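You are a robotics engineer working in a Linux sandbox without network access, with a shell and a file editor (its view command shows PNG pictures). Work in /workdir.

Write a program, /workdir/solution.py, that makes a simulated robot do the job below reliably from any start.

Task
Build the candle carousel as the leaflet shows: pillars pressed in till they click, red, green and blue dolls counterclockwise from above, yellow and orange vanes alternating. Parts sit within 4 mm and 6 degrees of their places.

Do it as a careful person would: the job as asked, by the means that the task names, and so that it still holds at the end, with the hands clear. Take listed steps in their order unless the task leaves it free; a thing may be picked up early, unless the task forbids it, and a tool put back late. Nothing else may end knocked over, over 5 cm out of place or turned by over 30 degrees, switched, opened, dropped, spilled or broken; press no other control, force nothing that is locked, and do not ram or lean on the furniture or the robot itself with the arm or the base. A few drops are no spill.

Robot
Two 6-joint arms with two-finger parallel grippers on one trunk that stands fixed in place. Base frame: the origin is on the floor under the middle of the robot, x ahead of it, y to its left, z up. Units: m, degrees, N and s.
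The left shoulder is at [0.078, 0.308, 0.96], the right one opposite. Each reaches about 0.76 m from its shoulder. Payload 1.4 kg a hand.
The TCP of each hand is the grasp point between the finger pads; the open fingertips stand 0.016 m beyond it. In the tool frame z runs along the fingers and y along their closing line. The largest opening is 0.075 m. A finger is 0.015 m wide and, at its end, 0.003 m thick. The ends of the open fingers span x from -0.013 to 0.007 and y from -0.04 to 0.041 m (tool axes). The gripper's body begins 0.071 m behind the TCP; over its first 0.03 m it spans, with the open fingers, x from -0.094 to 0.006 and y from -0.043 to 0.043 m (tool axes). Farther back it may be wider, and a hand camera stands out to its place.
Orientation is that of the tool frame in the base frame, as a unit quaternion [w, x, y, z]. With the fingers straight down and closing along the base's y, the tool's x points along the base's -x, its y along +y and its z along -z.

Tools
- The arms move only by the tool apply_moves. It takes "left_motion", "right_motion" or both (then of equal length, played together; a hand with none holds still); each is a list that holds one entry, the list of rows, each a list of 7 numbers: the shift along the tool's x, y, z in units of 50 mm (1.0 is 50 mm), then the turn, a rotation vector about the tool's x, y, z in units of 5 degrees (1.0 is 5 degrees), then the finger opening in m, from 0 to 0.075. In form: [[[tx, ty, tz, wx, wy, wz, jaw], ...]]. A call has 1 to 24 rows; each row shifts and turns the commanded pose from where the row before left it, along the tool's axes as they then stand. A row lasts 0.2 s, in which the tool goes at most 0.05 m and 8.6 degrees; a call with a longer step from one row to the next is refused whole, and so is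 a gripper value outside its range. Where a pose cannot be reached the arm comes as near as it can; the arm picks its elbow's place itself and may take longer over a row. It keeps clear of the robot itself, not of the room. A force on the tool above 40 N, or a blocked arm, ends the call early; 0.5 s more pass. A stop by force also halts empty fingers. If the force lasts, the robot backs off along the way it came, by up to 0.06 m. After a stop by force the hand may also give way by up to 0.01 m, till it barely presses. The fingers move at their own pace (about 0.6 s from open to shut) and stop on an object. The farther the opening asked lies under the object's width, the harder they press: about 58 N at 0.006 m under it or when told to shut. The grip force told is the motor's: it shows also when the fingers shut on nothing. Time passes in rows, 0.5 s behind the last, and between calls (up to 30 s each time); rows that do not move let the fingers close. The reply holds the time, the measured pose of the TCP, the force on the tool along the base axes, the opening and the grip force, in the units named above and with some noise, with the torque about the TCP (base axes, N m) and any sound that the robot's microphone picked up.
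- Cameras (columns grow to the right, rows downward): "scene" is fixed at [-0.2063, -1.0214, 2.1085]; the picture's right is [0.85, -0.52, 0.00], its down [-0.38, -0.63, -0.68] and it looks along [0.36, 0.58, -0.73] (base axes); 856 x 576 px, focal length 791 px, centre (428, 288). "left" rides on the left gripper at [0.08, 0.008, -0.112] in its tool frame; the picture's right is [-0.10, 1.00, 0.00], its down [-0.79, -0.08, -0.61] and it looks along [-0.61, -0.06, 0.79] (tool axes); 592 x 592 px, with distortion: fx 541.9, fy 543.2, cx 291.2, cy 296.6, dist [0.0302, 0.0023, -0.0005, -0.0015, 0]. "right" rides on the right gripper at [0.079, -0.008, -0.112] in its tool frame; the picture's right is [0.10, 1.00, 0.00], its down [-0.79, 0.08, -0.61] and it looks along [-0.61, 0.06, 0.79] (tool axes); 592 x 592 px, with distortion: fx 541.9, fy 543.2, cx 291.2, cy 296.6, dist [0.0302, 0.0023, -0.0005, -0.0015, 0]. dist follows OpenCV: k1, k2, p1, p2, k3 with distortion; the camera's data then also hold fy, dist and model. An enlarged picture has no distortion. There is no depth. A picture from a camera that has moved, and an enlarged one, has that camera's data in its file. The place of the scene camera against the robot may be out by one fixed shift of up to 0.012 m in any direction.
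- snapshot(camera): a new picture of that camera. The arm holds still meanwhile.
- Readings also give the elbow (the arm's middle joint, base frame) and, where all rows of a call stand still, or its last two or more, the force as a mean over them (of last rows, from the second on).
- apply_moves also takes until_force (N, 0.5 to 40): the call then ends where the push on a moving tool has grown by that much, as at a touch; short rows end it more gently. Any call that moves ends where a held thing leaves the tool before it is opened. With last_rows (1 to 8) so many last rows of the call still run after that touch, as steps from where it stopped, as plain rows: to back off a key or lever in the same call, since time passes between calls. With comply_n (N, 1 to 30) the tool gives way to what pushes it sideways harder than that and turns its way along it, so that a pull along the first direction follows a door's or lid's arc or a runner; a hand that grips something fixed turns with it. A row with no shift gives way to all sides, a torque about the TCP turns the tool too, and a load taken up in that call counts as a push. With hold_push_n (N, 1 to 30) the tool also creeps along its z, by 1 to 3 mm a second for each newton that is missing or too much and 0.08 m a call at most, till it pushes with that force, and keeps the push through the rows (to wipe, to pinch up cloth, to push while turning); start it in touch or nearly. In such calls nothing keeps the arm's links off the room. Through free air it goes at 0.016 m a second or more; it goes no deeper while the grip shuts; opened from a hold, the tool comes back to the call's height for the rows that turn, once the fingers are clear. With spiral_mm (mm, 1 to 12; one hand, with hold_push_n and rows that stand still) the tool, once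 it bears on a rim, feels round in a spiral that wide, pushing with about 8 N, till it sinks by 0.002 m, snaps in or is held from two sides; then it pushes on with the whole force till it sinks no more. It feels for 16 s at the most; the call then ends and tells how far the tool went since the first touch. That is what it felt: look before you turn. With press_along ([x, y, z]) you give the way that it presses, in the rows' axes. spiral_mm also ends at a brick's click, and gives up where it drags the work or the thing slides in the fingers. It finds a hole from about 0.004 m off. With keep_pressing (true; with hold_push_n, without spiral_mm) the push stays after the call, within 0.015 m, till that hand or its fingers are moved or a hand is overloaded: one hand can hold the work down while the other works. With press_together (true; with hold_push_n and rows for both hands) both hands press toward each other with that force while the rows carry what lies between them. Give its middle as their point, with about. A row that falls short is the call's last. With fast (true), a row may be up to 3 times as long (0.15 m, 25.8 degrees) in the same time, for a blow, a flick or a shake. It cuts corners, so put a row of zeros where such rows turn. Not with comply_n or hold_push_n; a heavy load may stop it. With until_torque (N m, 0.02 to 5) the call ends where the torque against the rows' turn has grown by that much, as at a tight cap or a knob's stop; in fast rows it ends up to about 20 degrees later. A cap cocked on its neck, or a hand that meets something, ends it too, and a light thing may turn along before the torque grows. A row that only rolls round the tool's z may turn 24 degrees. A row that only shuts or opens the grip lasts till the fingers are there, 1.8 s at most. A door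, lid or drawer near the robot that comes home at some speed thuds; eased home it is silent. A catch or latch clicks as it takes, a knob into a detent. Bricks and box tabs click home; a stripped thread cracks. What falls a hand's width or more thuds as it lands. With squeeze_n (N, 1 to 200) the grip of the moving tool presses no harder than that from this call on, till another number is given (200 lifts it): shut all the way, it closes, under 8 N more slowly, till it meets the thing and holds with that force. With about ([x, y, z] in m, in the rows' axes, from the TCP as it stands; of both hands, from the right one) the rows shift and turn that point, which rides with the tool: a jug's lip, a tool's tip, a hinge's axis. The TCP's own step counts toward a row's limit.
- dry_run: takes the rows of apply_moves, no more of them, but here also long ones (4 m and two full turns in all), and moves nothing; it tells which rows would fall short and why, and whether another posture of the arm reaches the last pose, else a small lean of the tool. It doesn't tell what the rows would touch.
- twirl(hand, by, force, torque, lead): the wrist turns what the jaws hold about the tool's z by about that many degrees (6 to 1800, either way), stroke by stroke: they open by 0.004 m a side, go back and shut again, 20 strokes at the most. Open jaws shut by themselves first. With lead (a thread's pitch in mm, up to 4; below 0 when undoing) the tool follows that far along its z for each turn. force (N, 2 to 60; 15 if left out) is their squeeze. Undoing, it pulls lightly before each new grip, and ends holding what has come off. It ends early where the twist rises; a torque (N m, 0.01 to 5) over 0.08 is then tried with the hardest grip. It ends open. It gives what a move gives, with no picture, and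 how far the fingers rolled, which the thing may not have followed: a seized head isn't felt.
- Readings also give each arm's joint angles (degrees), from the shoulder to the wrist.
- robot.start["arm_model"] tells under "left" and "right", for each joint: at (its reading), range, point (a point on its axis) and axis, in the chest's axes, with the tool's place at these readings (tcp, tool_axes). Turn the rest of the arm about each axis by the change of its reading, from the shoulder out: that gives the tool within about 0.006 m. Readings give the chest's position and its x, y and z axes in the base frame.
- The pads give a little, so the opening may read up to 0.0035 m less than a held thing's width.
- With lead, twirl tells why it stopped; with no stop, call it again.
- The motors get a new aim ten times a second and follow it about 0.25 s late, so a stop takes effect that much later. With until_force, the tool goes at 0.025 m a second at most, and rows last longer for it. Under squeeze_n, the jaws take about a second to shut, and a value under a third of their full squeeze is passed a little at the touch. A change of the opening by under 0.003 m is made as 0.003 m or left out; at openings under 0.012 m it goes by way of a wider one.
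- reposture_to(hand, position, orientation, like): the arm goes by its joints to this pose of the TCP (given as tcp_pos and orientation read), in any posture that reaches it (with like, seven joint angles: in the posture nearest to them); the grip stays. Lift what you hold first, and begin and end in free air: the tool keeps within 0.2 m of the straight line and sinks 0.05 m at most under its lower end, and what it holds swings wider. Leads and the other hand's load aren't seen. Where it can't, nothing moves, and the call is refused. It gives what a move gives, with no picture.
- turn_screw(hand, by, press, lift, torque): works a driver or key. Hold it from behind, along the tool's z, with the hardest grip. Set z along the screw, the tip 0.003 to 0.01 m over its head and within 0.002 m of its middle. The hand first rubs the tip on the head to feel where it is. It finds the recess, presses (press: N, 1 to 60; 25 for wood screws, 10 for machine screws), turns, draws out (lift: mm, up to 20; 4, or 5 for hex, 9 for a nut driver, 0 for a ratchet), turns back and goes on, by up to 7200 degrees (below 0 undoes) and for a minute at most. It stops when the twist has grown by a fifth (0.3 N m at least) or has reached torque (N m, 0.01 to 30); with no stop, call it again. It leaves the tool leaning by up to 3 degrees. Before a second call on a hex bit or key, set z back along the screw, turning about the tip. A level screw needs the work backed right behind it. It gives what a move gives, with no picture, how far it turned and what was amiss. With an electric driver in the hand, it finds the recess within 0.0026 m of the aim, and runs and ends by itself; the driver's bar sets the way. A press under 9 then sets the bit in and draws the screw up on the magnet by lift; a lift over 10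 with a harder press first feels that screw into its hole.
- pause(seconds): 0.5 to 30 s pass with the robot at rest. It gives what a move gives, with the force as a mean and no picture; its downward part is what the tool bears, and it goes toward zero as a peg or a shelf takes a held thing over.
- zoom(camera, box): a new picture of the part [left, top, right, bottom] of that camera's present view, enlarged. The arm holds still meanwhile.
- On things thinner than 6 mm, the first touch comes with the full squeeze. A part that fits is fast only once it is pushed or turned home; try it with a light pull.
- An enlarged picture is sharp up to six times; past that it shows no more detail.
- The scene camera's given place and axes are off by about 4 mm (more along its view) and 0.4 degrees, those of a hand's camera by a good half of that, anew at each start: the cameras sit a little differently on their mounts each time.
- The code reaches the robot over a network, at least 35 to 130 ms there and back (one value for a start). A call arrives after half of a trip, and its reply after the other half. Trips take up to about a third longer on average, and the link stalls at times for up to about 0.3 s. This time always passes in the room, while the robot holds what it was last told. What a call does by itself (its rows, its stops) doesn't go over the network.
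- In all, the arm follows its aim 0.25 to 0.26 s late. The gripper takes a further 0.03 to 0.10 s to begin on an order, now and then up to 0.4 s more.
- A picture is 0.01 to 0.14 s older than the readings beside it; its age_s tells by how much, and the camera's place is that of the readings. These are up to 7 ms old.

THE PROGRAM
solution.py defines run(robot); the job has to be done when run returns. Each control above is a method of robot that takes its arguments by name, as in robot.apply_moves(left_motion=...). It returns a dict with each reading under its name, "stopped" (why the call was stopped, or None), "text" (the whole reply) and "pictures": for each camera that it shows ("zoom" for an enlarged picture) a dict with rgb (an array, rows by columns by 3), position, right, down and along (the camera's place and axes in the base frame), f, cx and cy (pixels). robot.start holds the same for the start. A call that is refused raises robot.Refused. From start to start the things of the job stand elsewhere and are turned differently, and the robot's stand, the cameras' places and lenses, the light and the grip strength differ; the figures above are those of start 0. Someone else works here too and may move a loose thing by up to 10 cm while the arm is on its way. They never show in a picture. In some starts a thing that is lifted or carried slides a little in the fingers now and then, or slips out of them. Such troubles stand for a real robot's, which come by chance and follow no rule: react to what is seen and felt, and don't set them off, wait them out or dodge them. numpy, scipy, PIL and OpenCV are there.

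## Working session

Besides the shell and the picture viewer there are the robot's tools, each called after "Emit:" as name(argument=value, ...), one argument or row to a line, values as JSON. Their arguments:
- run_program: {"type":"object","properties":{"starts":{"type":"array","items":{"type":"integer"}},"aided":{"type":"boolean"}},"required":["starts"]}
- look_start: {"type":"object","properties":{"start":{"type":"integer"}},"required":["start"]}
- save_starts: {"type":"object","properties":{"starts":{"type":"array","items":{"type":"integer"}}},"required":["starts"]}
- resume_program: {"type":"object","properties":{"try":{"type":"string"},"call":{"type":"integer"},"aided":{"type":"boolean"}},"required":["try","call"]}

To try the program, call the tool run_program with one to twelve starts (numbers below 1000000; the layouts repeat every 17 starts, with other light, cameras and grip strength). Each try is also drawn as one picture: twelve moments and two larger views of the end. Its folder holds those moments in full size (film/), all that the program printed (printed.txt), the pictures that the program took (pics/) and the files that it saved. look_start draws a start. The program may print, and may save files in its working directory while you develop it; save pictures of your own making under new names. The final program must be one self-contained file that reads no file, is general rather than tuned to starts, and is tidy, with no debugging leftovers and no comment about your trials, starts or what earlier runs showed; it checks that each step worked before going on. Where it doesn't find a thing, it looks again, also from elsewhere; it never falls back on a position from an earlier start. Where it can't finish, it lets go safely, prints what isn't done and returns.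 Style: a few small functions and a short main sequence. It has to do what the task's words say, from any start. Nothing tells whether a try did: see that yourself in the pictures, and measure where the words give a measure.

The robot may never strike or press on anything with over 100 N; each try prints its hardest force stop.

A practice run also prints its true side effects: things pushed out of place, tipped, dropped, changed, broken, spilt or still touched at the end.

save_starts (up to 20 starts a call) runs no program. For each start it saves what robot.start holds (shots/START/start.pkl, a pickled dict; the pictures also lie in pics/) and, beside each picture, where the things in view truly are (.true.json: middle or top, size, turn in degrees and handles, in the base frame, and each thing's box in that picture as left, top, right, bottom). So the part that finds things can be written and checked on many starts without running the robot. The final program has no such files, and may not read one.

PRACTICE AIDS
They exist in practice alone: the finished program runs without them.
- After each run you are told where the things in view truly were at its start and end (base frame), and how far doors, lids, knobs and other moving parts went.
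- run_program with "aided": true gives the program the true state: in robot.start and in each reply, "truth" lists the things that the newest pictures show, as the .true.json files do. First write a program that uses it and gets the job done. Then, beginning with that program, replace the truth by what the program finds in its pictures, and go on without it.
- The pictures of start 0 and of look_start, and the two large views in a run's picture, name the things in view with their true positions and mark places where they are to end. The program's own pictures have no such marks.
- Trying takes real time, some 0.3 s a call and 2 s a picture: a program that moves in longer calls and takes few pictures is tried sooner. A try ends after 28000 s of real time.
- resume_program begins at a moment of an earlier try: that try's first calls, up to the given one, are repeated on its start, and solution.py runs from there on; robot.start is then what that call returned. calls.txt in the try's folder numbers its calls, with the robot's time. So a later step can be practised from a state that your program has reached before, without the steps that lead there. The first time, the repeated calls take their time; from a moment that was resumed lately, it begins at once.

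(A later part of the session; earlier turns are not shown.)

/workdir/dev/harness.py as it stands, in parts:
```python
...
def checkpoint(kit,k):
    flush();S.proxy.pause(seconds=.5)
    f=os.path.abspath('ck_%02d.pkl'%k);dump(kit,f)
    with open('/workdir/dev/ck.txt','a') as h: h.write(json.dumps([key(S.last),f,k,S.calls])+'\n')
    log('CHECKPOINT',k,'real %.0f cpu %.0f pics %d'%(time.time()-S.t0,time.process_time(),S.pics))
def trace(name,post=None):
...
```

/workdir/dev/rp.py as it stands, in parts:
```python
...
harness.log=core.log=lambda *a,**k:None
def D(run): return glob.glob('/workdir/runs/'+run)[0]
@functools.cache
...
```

Emit:
run_program(
  starts=[0,5,1,13],
)

```text
start 0: the program ran to its end; ended at 329 s after 198 calls; force stops 0; side effects: pyr doll2 is still touched; picture: runs/018_start0/film.png
truly, at the start (base frame, m): carousel base middle [0.562, 0.048, 0.75], turned -90.0 degrees; doll turntable middle [0.415, 0.415, 0.834], turned -104.0 degrees; green carousel doll middle [0.533, 0.33, 0.773], turned -68.0 degrees; carousel bridge middle [0.639, 0.271, 0.747], turned -74.0 degrees; rotor hub middle [0.571, 0.438, 0.762], turned -102.0 degrees; yellow vane middle [0.424, -0.166, 0.766], turned 6.0 degrees; orange vane middle [0.429, -0.216, 0.766], turned 6.0 degrees; yellow vane middle [0.445, -0.365, 0.766], turned 6.0 degrees; orange vane middle [0.435, -0.266, 0.766], turned 6.0 degrees; yellow vane middle [0.451, -0.415, 0.766], turned 6.0 degrees; orange vane middle [0.44, -0.315, 0.766], turned 6.0 degrees; tea light middle [0.641, -0.133, 0.748], turned -90.0 degrees; tea light middle [0.549, -0.149, 0.748], turned -71.0 degrees; tea light middle [0.542, -0.267, 0.748], turned -124.0 degrees; tea light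 middle [0.548, -0.342, 0.748], turned -125.0 degrees; turned pillar middle [0.392, 0.323, 0.82], turned -104.0 degrees
truly, at the end (base frame, m): carousel base middle [0.494, 0.04, 0.75], turned -47.0 degrees; doll turntable middle [0.494, 0.04, 0.833], turned -15.0 degrees; red carousel doll middle [0.518, 0.016, 0.801], turned -31.0 degrees; green carousel doll middle [0.503, 0.073, 0.801], turned -177.0 degrees; blue carousel doll middle [0.455, 0.034, 0.825], turned -127.0 degrees; carousel bridge middle [0.639, 0.271, 0.747], turned -74.0 degrees; rotor hub middle [0.571, 0.438, 0.762], turned -102.0 degrees; yellow vane middle [0.424, -0.166, 0.766], turned 6.0 degrees; orange vane middle [0.429, -0.216, 0.766], turned 6.0 degrees; yellow vane middle [0.445, -0.365, 0.766], turned 6.0 degrees; orange vane middle [0.435, -0.266, 0.766], turned 6.0 degrees; yellow vane middle [0.451, -0.415, 0.766], turned 6.0 degrees; orange vane middle [0.44, -0.315, 0.766], turned 6.0 degrees; tea light middle [0.641, -0.133, 0.748], turned -90.0 degrees; tea light middle [0.549, -0.149, 0.748], turned -71.0 degrees; tea light middle [0.542, -0.267, 0.748], turned -124.0 degrees
FAILED step 5 the blue doll is not where it should be

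start 5: the program ran to its end; ended at 421 s after 260 calls; force stops 0; side effects: pyr pillar0 is still touched; picture: runs/018_start5/film.png
truly, at the start (base frame, m): carousel base middle [0.565, 0.049, 0.75], turned -90.0 degrees; doll turntable middle [0.379, 0.343, 0.834], turned -86.0 degrees; red carousel doll middle [0.488, 0.215, 0.773], turned -108.0 degrees; green carousel doll middle [0.502, 0.317, 0.773], turned -114.0 degrees; blue carousel doll middle [0.523, 0.271, 0.773], turned -86.0 degrees; carousel bridge middle [0.587, 0.274, 0.747], turned -84.0 degrees; yellow vane middle [0.436, -0.124, 0.766], turned 6.0 degrees; orange vane middle [0.44, -0.174, 0.766], turned 6.0 degrees; yellow vane middle [0.455, -0.323, 0.766], turned 6.0 degrees; orange vane middle [0.445, -0.224, 0.766], turned 6.0 degrees; yellow vane middle [0.46, -0.373, 0.766], turned 6.0 degrees; orange vane middle [0.45, -0.273, 0.766], turned 6.0 degrees; tea light middle [0.638, -0.166, 0.748], turned -88.0 degrees; tea light middle [0.547, -0.125, 0.748], turned -116.0 degrees; tea light middle [0.598, -0.273, 0.748], turned -120.0 degrees; tea light middle [0.609, -0.358, 0.748], turned -73.0 degrees
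truly, at the end (base frame, m): carousel base middle [0.493, 0.041, 0.75], turned -45.0 degrees; doll turntable middle [0.493, 0.041, 0.833], turned -18.0 degrees; red carousel doll middle [0.516, 0.017, 0.801], turned -18.0 degrees; green carousel doll middle [0.504, 0.074, 0.801], turned 145.0 degrees; blue carousel doll middle [0.46, 0.035, 0.801], turned -84.0 degrees; carousel bridge middle [0.587, 0.274, 0.747], turned -84.0 degrees; yellow vane middle [0.436, -0.124, 0.766], turned 6.0 degrees; orange vane middle [0.44, -0.174, 0.766], turned 6.0 degrees; yellow vane middle [0.455, -0.323, 0.766], turned 6.0 degrees; orange vane middle [0.445, -0.224, 0.766], turned 6.0 degrees; yellow vane middle [0.46, -0.373, 0.766], turned 6.0 degrees; orange vane middle [0.45, -0.273, 0.766], turned 6.0 degrees; tea light middle [0.638, -0.166, 0.748], turned -88.0 degrees; tea light middle [0.547, -0.125, 0.748], turned -116.0 degrees; tea light middle [0.598, -0.273, 0.748], turned -120.0 degrees; tea light middle [0.609, -0.358, 0.748], turned -73.0 degrees
FAILED step 6 the pillar did not click

start 1: the program ran to its end; ended at 496 s after 320 calls; force stops 0; side effects: pyr pillar1 is still touched; picture: runs/018_start1/film.png
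truly, at the start (base frame, m): carousel base middle [0.545, 0.051, 0.75], turned -91.0 degrees; doll turntable middle [0.4, 0.423, 0.834], turned -81.0 degrees; red carousel doll middle [0.638, 0.234, 0.773], turned -112.0 degrees; green carousel doll middle [0.505, 0.323, 0.773], turned -110.0 degrees; blue carousel doll middle [0.499, 0.227, 0.773], turned -74.0 degrees; carousel bridge middle [0.57, 0.286, 0.747], turned -84.0 degrees; rotor hub middle [0.545, 0.449, 0.762], turned -129.0 degrees; yellow vane middle [0.421, -0.143, 0.766], turned 3.0 degrees; orange vane middle [0.424, -0.193, 0.766], turned 3.0 degrees; yellow vane middle [0.433, -0.343, 0.766], turned 3.0 degrees; orange vane middle [0.427, -0.243, 0.766], turned 3.0 degrees; yellow vane middle [0.436, -0.393, 0.766], turned 3.0 degrees; orange vane middle [0.43, -0.293, 0.766], turned 3.0 degrees; tea light middle [0.614, -0.109, 0.748], turned -77.0 degrees; tea light middle [0.507, -0.117, 0.748], turned -93.0 degrees; tea light middle [0.552, -0.243, 0.748], turned -89.0 degrees
truly, at the end (base frame, m): carousel base middle [0.482, 0.041, 0.75], turned -46.0 degrees; doll turntable middle [0.482, 0.041, 0.833], turned -17.0 degrees; red carousel doll middle [0.505, 0.016, 0.801], turned 20.0 degrees; green carousel doll middle [0.492, 0.073, 0.801], turned -172.0 degrees; blue carousel doll middle [0.449, 0.034, 0.801], turned -102.0 degrees; carousel bridge middle [0.57, 0.286, 0.747], turned -84.0 degrees; yellow vane middle [0.421, -0.143, 0.766], turned 3.0 degrees; orange vane middle [0.424, -0.193, 0.766], turned 3.0 degrees; yellow vane middle [0.433, -0.343, 0.766], turned 3.0 degrees; orange vane middle [0.427, -0.243, 0.766], turned 3.0 degrees; yellow vane middle [0.436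, -0.393, 0.766], turned 3.0 degrees; orange vane middle [0.43, -0.293, 0.766], turned 3.0 degrees; tea light middle [0.614, -0.109, 0.748], turned -77.0 degrees; tea light middle [0.507, -0.117, 0.748], turned -93.0 degrees; tea light middle [0.552, -0.243, 0.748], turned -89.0 degrees; tea light middle [0.615, -0.318, 0.748], turned -110.0 degrees
FAILED step 6 the pillar did not click

start 13: the program ran to its end; ended at 44 s after 25 calls; force stops 0; side effects: none; picture: runs/018_start13/film.png
truly, at the start (base frame, m): carousel base middle [0.522, 0.037, 0.75], turned -92.0 degrees; doll turntable middle [0.406, 0.416, 0.834], turned -77.0 degrees; red carousel doll middle [0.507, 0.221, 0.773], turned -84.0 degrees; green carousel doll middle [0.526, 0.342, 0.773], turned -90.0 degrees; blue carousel doll middle [0.525, 0.27, 0.773], turned -88.0 degrees; carousel bridge middle [0.615, 0.285, 0.747], turned -57.0 degrees; rotor hub middle [0.574, 0.489, 0.762], turned -86.0 degrees; yellow vane middle [0.419, -0.173, 0.766], turned 7.0 degrees; orange vane middle [0.425, -0.223, 0.766], turned 7.0 degrees; yellow vane middle [0.444, -0.372, 0.766], turned 7.0 degrees; orange vane middle [0.431, -0.273, 0.766], turned 7.0 degrees; yellow vane middle [0.45, -0.421, 0.766], turned 7.0 degrees; orange vane middle [0.437, -0.322, 0.766], turned 7.0 degrees; tea light middle [0.512, -0.126, 0.748], turned -94.0 degrees; tea light middle [0.517, -0.2, 0.748], turned -58.0 degrees; tea light middle [0.611, -0.177, 0.748], turned -128.0 degrees
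truly, at the end (base frame, m): carousel base middle [0.523, 0.037, 0.75], turned -93.0 degrees; doll turntable middle [0.406, 0.416, 0.834], turned -77.0 degrees; red carousel doll middle [0.507, 0.221, 0.773], turned -84.0 degrees; green carousel doll middle [0.526, 0.342, 0.773], turned -90.0 degrees; blue carousel doll middle [0.525, 0.27, 0.773], turned -88.0 degrees; carousel bridge middle [0.615, 0.285, 0.747], turned -57.0 degrees; rotor hub middle [0.574, 0.489, 0.762], turned -86.0 degrees; yellow vane middle [0.419, -0.173, 0.766], turned 7.0 degrees; orange vane middle [0.425, -0.223, 0.766], turned 7.0 degrees; yellow vane middle [0.444, -0.372, 0.766], turned 7.0 degrees; orange vane middle [0.431, -0.273, 0.766], turned 7.0 degrees; yellow vane middle [0.45, -0.421, 0.766], turned 7.0 degrees; orange vane middle [0.437, -0.322, 0.766], turned 7.0 degrees; tea light middle [0.512, -0.126, 0.748], turned -94.0 degrees; tea light middle [0.517, -0.2, 0.748], turned -58.0 degrees; tea light middle [0.611, -0.177, 0.748], turned -128.0 degrees
FAILED step 1 the fingers missed the base
```

```bash
cd /workdir; cat > dev/brief.py <<'E'
"""brief.py run [from call] : one line per step"""
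import sys,glob,re
for d in sorted(glob.glob('/workdir/runs/'+sys.argv[1]+'*')):
    print('==',d.split('/')[-1]);o=[];h=0;t0=None
    for l in open(d+'/log.txt'):
        m=re.match(r'\s*(\d+)\s+([\d.]+)\s+(.*)',l)
        if not m: print(l.rstrip()[:160]);continue
        n,t,x=int(m[1]),float(m[2]),re.sub(r'\s+',' ',m[3]).replace('[ ','[').replace(' ]',']')
        if len(sys.argv)>2 and n<int(sys.argv[2]): continue
        w=x.split(' ')[0]
        if t0 is None: t0=t
        if w=='hover': h+=1
        elif w=='dipped': o.append('h%d'%h);h=0
        elif w=='seen': o.append(x[5:])
        elif w=='pick': o.append(x[5]+' '+x.split(' ',2)[2])
        elif w in('wriggle','steer'): o.append(w.upper()[:3])
        elif w=='left': o.append('togo '+re.sub(r'(\.\d)\d+',r'\1',x[11:]))
        elif w=='pressed': o.append('p'+x[8:10]+x[11])
        elif w in('sits','SOUND','STOPPED','GAVE','RESUMED','gap','TROUBLE','Traceback','NOTE'): o.append(x[:110])
        elif w=='CHECKPOINT': print(' ck%s@%d %.0fs:'%(x.split()[1],n,t-t0),' '.join(o));o=[];t0=t
    if o: print(' end@%d:'%n,' '.join(o))
E
python3 dev/brief.py 018; grep -v ' J ' runs/018_start13/log.txt | tail -18 | cut -c1-150; grep -A8 press_home runs/018_start5/log.txt | cut -c1-200
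```

```text
== 018_start0
 ck1@15 25s: 
 ck2@34 33s: STE togo [-73.8 -5.7 0.] 44.9 gap 8.3 togo [-8. 1. -0.] 1.9
 ck3@76 61s: l turntable gap 9.2 h8 [-1.3 -0.4 7.4] [-1.2 -0.4 1.4] sits [0.1 -0.4 0.8] [0.5 0.2 0.]
 ck4@112 58s: l red doll gap 24.1 h6 [-0.4 0.3 -0.1] [-1.9 0.5 -0.4] sits [0.1 1. 0.7] [-2. 0.8 0.]
 ck5@165 87s: STE togo [0. -0. -0.] -103.9 gap 9.2 togo [0. -0. -0.] -0.1 l green doll gap 24.1 h6 [-0.6 0.4 0.4] [-1.3 0. -0.5] sits [1. -0.1 -0.9] [0.4 1.4 0.]
 end@198: STE togo [0. -0. -0.] -115.4 gap 9.2 togo [0. -0. -0.] -0.3 l blue doll gap 23.8 GAVE UP the blue doll is not where it should be
== 018_start1
 ck1@15 25s: 
 ck2@32 30s: STE togo [-64.9 -8.3 -0.] 45.3 gap 8.3 togo [1.2 4.5 0.] 0.1
 ck3@115 109s: l turntable gap 9.2 h14 [1.6 0.6 14.1] h13 [-0.6 -0.4 9.6] [-0.3 -0.3 0.8] sits [0.3 -0.2 0.6] [0.5 0. 0.]
 ck4@157 65s: l red doll gap 23.8 h5 [-0.5 0.1 3.] h3 [-0.6 -0.1 3.] [-1.6 0. -0.7] sits [1.1 0.1 0.6] [0.3 2.4 -0.]
 ck5@209 89s: STE togo [0. -0. -0.] -118.7 gap 9.2 togo [-0. 0. -0.] -0.1 l green doll gap 24.1 h5 [-0.5 0.1 -0.] [-1.6 0.1 -0.4] sits [0.7 -0.6 0.8] [2. 1.1 -0.]
 ck6@263 92s: STE togo [0. -0. -0.] -117.0 gap 9.2 togo [-0. 0. -0.] 0.0 l blue doll gap 23.8 h5 [-0.4 0.2 -0.1] [-1.6 0.2 -0.5] sits [1. 0.6 -0.5] [-0.2 0.6 -0.]
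 end@320: l pillar gap 17.2 h3 [0.8 -0.5 15.2] h1 [0.9 -0.5 15.2] h3 [0.9 0.3 15.1] h5 [1. -0.7 15.] h2 [-1.1 0. 9.3] [-1. -0. 3.3] p10F p18F SOUND ['heard: snap'] p26F p33F GAVE UP the pillar did not click
== 018_start13
 ck1@15 27s: 
 end@25: STE togo [-33.4 -7.2 0.] 45.3 gap 0.0 GAVE UP the fingers missed the base
== 018_start5
 ck1@15 24s: 
 ck2@32 30s: STE togo [-77.4 -8. 0.] 45.2 gap 7.9 togo [-5.2 0.4 0.] 1.0
 ck3@84 72s: l turntable gap 9.2 h13 [-0.4 -0.1 6.] [-0.4 -0.2 0.7] sits [0. -0.4 0.7] [0.5 -0. 0.]
 ck4@119 57s: r red doll gap 23.8 h5 [-0.2 -0.5 0.4] [-1.6 -0.3 -0.6] sits [1. 0.9 0.6] [-1.9 1.9 0.]
 ck5@173 93s: STE togo [0. 0. -0.] -126.1 gap 9.2 togo [-0. 0. -0.] 0.2 l green doll gap 23.7 h5 [-0.6 0.1 -0.1] [-1.1 0.4 -0.4] sits [0.8 -0.3 -0.7] [0.4 0.9 -0.]
 ck6@225 86s: STE togo [0. -0. -0.] -115.8 gap 9.5 togo [-0. -0. -0.] 0.0 l blue doll gap 23.2 h6 [-0.5 0.3 0.8] [-1.7 0.3 -0.5] sits [2.3 -1.3 1.2] [0.5 3.5 -0.]
 end@260: l pillar gap 17.1 h7 [-0.8 -0.1 5.7] [-0.7 -0.1 2.6] p10F p18F SOUND ['heard: snap'] p26F p33F GAVE UP the pillar did not click
  15   28.7    stroke 2 5 0 [np.int64(0), np.int64(4)] 11.218864361341558
  15   28.7    stroke 3 5 1 [np.int64(3), np.int64(5)] 10.746626919326783
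  15   28.7    stroke 4 5 1 [np.int64(3), np.int64(5)] 10.338356401197457
  15   28.7    stroke 5 5 0 [np.int64(1), np.int64(6)] 10.248008017802071
  15   28.7  reach left base
  15   28.7   travel left
  17   33.7     fits tealig:0.82 tealig:0.67 base:0.88
  19   36.8      miss [  2.2  -2.5 -23.9] [0.1 0.2 0. ] z 19.0
  19   36.8     fits tealig:0.75 tealig:0.66 base:0.86
  21   39.0      miss [  0.1   0.2 -12.6] [-0.  -0.1 -0. ] z 10.6
  21   39.0     fits tealig:0.80 tealig:0.65 base:0.83
  23   41.5      miss [ 0.4  0.6 -2.3] [-0.1  0.  -0. ] z 1.7
  23   41.5  grab left base
  23   41.5     fits tealig:0.80 tealig:0.67 base:0.83
  25   43.8      gap 0.0
  25   43.8   FAILED the fingers missed the base
  25   43.8  FAILED the fingers missed the base
  25   43.8 GAVE UP the fingers missed the base
 256  413.4   press_home left pillar
 256  413.4      fits turnta:0.48 vane:0.87 greend:0.51 base:0.87 pillar:0.67
 257  415.7          J [-1  2 -1  8 10  0] [0 0 0 0 0 0] 10
 257  415.7       pressed 10 False [438.5  87.  762.5]
 258  417.4          J [-6  9  9  0 -2  0] [0 0 0 0 0 0] 18
 258  417.4       pressed 18 False [437.9  87.7 761.5]
 259  419.4    SOUND ['heard: snap']
 259  419.4          J [ 0 17 38  0  0  0] [0 0 0 0 0 0] 26
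 259  419.4       pressed 26 False [435.   89.3 758.6]
```

```bash
cd /workdir; ls; wc -l src/*.py dev/*.py; cat src/a_geom.py src/b_shapes.py
```

```text
dev
pics
runs
shots
solution.py
src
start0
   137 src/a_geom.py
    58 src/b_shapes.py
   278 src/c_world.py
   326 src/d_arm.py
   108 src/e_kit.py
    85 src/f_plan.py
   254 src/g_hand.py
    49 src/h_main.py
    17 dev/aim.py
    75 dev/base0.py
    21 dev/brief.py
     2 dev/build.py
  1295 dev/core.py
    18 dev/f1.py
     9 dev/g1.py
    23 dev/g2.py
    28 dev/g3.py
    29 dev/g4.py
    18 dev/g5.py
    27 dev/g6.py
    29 dev/g7.py
   105 dev/harness.py
    12 dev/jd.py
    36 dev/kin.py
    46 dev/meas.py
    11 dev/ov.py
    28 dev/plan0.py
    25 dev/plan1.py
    39 dev/rp.py
    15 dev/sol_steps.py
    17 dev/t1.py
    10 dev/t2.py
    36 dev/t3.py
    31 dev/t4.py
     9 dev/t5.py
    15 dev/t6.py
    79 dev/tune.py
     9 dev/view.py
  3409 total
"""Builds the candle carousel in the leaflet's order.

The parts are known by their shapes. Their outlines are fitted to the camera pictures, and one
Kalman filter keeps the parts' poses together with the errors of the arms and cameras. Each part
is picked up, lined up over its seat by sight, eased in, and checked after letting go.
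Shapes are written in millimetres; all else is in metres and radians unless a name says otherwise.
"""
import cv2
import numpy as np
from scipy.spatial import ConvexHull
from scipy.spatial.transform import Rotation

MM, DEG = 1e-3, np.pi / 180
TABLE = 0.74
WORK_AREA = (0.28, 0.8), (-0.65, 0.65)
UP = np.array([0.0, 0.0, 1.0])


# ---------------------------------------------------------------- poses

def rotvec(matrix):
    return Rotation.from_matrix(matrix.reshape(-1, 3, 3)).as_rotvec().reshape(matrix.shape[:-1])


def pose(shift=(0, 0, 0), turn=(0, 0, 0)):
    """The 4 x 4 pose with this translation and rotation vector."""
    out = np.eye(4)
    out[:3, :3], out[:3, 3] = cv2.Rodrigues(np.array(turn, float))[0], shift
    return out


def spot(x, y, z, yaw=0.0):
    """An upright pose, from millimetres and degrees."""
    return pose(np.array([x, y, z]) * MM, UP * yaw * DEG)


def inv(frame):
    return np.linalg.inv(frame)


def carry(frame, points):
    return points @ frame[:3, :3].T + frame[:3, 3]


def yaw_of(frame):
    return np.arctan2(frame[1, 0], frame[0, 0])


def lean_of(frame):
    return np.arccos(np.clip(frame[..., 2, 2], -1, 1))


def wrap(angle, period=2 * np.pi):
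    return (angle + period / 2) % period - period / 2


def unit(vectors):
    return vectors / (np.linalg.norm(vectors, axis=-1, keepdims=True) + 1e-12)


# ---------------------------------------------------------------- shapes

def ring(radius, z, x=0.0, y=0.0):
    angle = np.linspace(0, 2 * np.pi, 4 * int(2 + 2.5 * radius ** 0.5), endpoint=False)
    return np.c_[x + radius * np.cos(angle), y + radius * np.sin(angle), np.full(len(angle), z)]


def lathe(*profile):
    """Corners of a convex turned solid, from (radius, height) pairs."""
    widest = max(radius for radius, _ in profile)
    return np.vstack([ring(widest, z) * [radius / widest, radius / widest, 1] for radius, z in profile])


def box(xs, ys, zs):
    return np.array([[x, y, z] for x in xs for y in ys for z in zs], float)


def turned(points, degrees):
    return carry(spot(0, 0, 0, degrees), np.array(points, float))


def depth_outside(planes, points):
    """How far points lie outside a convex solid (below 0: inside); a little short near its corners."""
    return (points @ planes[:, :3].T + planes[:, 3]).max(-1)


class Shape:
    """Convex solids and level loops drawn on them, each with a colour; kept as short edge pieces.

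    A loop is a "hole" (the colour lies round it), a "disc" (the colour fills it) or a "floor" (a
    sunken disc, of which only the far side shows).
    """

    def __init__(self, solids, loops=()):
        hulls = [ConvexHull(np.array(corners, float) * MM) for corners, _ in solids]
        self.hulls = [(hull.points, np.unique(hull.equations.round(7), axis=0)) for hull in hulls]
        pieces = []
        for hull, (_, colour) in zip(hulls, solids):
            face, k = np.nonzero(hull.neighbors > np.arange(len(hull.neighbors))[:, None])
            normals = hull.equations[face, :3], hull.equations[hull.neighbors[face, k], :3]
            ends = hull.points[hull.simplices[face, (k + 1) % 3]], hull.points[hull.simplices[face, (k + 2) % 3]]
            bent = (normals[0] * normals[1]).sum(1) < 0.99999
            piece = self.cut(*(part[bent] for part in ends + normals), colour, False)
            for (corners, planes), (_, other) in zip(self.hulls, solids):
                if corners is not hull.points:
                    outside = depth_outside(planes, piece[0]) > (0.1 if other == colour else -0.1) * MM
                    piece = [column[outside] for column in piece]
            pieces.append(piece)
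        for loop, colour, kind in loops:
            loop = np.array(loop, float) * MM
            inward = unit(loop.mean(0) - (loop + np.roll(loop, 1, 0)) / 2)
            facing = inward if kind == "floor" else 0 * inward + UP
            pieces.append(self.cut(loop, np.roll(loop, 1, 0), facing, inward if kind == "hole" else -inward, colour, True))
        (self.points, self.steps, self.first, self.second,
         self.colour, self.drawn) = (np.concatenate(column) for column in zip(*pieces))
        self.sharp = ((self.first * self.second).sum(1) < 0.6) & ~self.drawn
        skin = np.vstack([self.points] + [self.scatter(hull) for hull in hulls])
        self.skin = skin[np.unique((skin / (3 * MM)).round(), axis=0, return_index=True)[1]]

    @staticmethod
    def cut(start, end, first, second, colour, drawn):
        counts = np.ceil(np.linalg.norm(end - start, axis=1) / (1.5 * MM)).astype(int)
        edge = np.repeat(np.arange(len(counts)), counts)
        steps = ((end - start) / counts[:, None])[edge]
        along = np.concatenate([np.arange(count) + 0.5 for count in counts])[:, None]
        return (start[edge] + along * steps, steps, first[edge], second[edge],
                np.full(len(edge), list(COLOURS).index(colour)), np.full(len(edge), drawn))

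    @staticmethod
    def scatter(hull):
        """Points strewn over the faces of a solid."""
        random, faces = np.random.default_rng(0), hull.points[hull.simplices]
        areas = np.linalg.norm(np.cross(faces[:, 1] - faces[:, 0], faces[:, 2] - faces[:, 0]), axis=1)
        faces = faces[random.choice(len(faces), int(hull.area / (6 * MM) ** 2), p=areas / areas.sum())]
        return (faces * random.dirichlet([1, 1, 1], len(faces))[..., None]).sum(1)


# Hue, hue tolerance (degrees) and least saturation. "any" fits all colours; "dull" too, but its edges count little.
COLOURS = {"red": (355, 13, 0.35), "green": (140, 30, 0.3), "blue": (222, 16, 0.42), "yellow": (52, 12, 0.3),
           "orange": (22, 12, 0.35), "vane": (38, 28, 0.38), "wood": (35, 22, 0.12),
           "white": None, "any": None, "dull": None}

PILLAR_SPAN, LIGHT_SPAN, DOLL_SPAN, SLOT_SPAN = 74.0, 90.0, 34.0, 26.0
BASE_TOP, DISC_TOP, HUB_TOP, HOLDER_TOP, RACK_TOP = 20, 13.5, 16.4, 20.5, 23.1


def doll_shape(colour):
    return Shape([(lathe((12.2, 0), (13, 0.8), (13, 11.5), (10.55, 33.5), (5.1, 39.5)), colour),
                  (lathe((5.1, 39.5), (9.15, 43.6), (10.6, 52.5)), "wood"),
                  (lathe((10.5, 52.5), (10.4, 53.3), (6.2, 60), (0.8, 66)), colour)])


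def vane_shape(colour):
    pitch = 30 * DEG
    blade = [(x, w * np.cos(pitch) + t * np.sin(pitch), 11.8 + w * np.sin(pitch) - t * np.cos(pitch))
             for x, half in ((7.7, 4.8), (34.9, 16.2), (77.4, 21), (87.4, 12)) for w in (-half, half) for t in (-1.1, 1.1)]
    return Shape([(box((-8.4, 8.4), (-6.45, 6.45), (0, 17.5)), colour), (blade, colour),
                  (box((-5.9, 5.9), (-3.9, 3.9), (-15, 0)), "dull")])


def finger_shape(side):
    cuts = [box((6.1, -4.6), (0, 2.9), [16]), box((6, -16.7), (0.2, 5.1), [4]), box((6, -30), (1.1, 7.8), [-10.5]),
            box((5.7, -66.2), (3.7, 24.6), [-50]), box((5.7, -92), (3.7, 25), (-60, -70))]
    return Shape([(np.vstack(pair) * [1, side, 1], "any") for pair in zip(cuts, cuts[1:])])


BASE = Shape([(lathe((117.9, 1.2), (117.9, BASE_TOP)), "wood")],
             [(ring(r, BASE_TOP, x), "wood", "hole") for r, x in ((4.05, 0), (5, -PILLAR_SPAN), (5, PILLAR_SPAN))]
             + [(turned(ring(19.7, BASE_TOP, LIGHT_SPAN), a), "wood", "hole") for a in range(45, 360, 90)])
TURNTABLE = Shape([(lathe((55.05, 2.5), (55.05, DISC_TOP)), "white"), (lathe((4.6, DISC_TOP), (4.6, 143)), "wood"),
                   (lathe((3.2, 143), (3.2, 157.4), (2.2, 158.4)), "wood"),
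                   (lathe((2.3, -14), (3.6, -12.5), (3.6, 2.5)), "wood")],
                  [(turned(ring(13.4, DISC_TOP, DOLL_SPAN), a), "white", "hole") for a in (0, 120, 240)])
PILLAR = Shape([(lathe((3, -13), (4.5, -11.5), (4.5, 0)), "wood"),
                (lathe((9.1, 0), (9.1, 16.2), (6.7, 19.7)), "red"), (lathe((6.7, 19.7), (9.2, 24.7), (7.7, 27.1)), "red"),
                (lathe((7.7, 27.1), (9.05, 60), (7.45, 96.5)), "red"), (lathe((7.45, 96.5), (9.1, 98.5), (6.8, 103.3)), "red"),
                (lathe((6.8, 103.3), (9.1, 107.8), (9.1, 115.5)), "red"), (lathe((3.7, 115.5), (3.7, 129), (2, 131)), "wood")])
LIGHT = Shape([(lathe((19, 0), (19, 15.8)), "dull")], [(ring(18.75, 15.8), "white", "disc"), (ring(17, 14.1), "white", "floor")])
BRIDGE = Shape([(np.vstack([ring(13.05, z, x) for x in (-76.9, 76.9) for z in (0, 14.9)]), "green")],
               [(ring(r, 14.9, x), "green", "hole") for r, x in ((5.5, 0), (4.35, -PILLAR_SPAN), (4.35, PILLAR_SPAN))])
HUB = Shape([(lathe((38.83, 0), (38.83, HUB_TOP)), "wood"), (lathe((8.85, HUB_TOP), (8.85, 35.8), (6.05, 40.5), (2, 43)), "red")],
            [(turned([(SLOT_SPAN + x, y, HUB_TOP) for x, y in ((-6.3, -4.3), (6.3, -4.3), (6.3, 4.3), (-6.3, 4.3))], a),
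              "wood", "hole") for a in range(0, 360, 60)])
HOLDER = Shape([(box((-50, 180), (-30, 30), (0, HOLDER_TOP)), "any")])
RACK = Shape([(box((-23.3, 23.3), (-150, 150), (0, RACK_TOP)), "any")])
PALM = Shape([(np.vstack([box((-93, 4), (-43, 43), (-82, -66)), ring(33, -135, -44.5)[::2]]), "any")])
WRIST = Shape([(box((-128, -8), (-34, 34), (-205, -132)), "any")])


def camera_shape(mount):
    """The hand camera's case and its stalk."""
    case = carry(mount, box((-11, 11), (-11, 11), (-22, -1)) * MM) / MM
    return Shape([(case, "any"), (np.vstack([box((-5, 5), (-5, 5), (-5, 5)) + end for end in (case.mean(0), (0, 0, -118))]), "any")])
```

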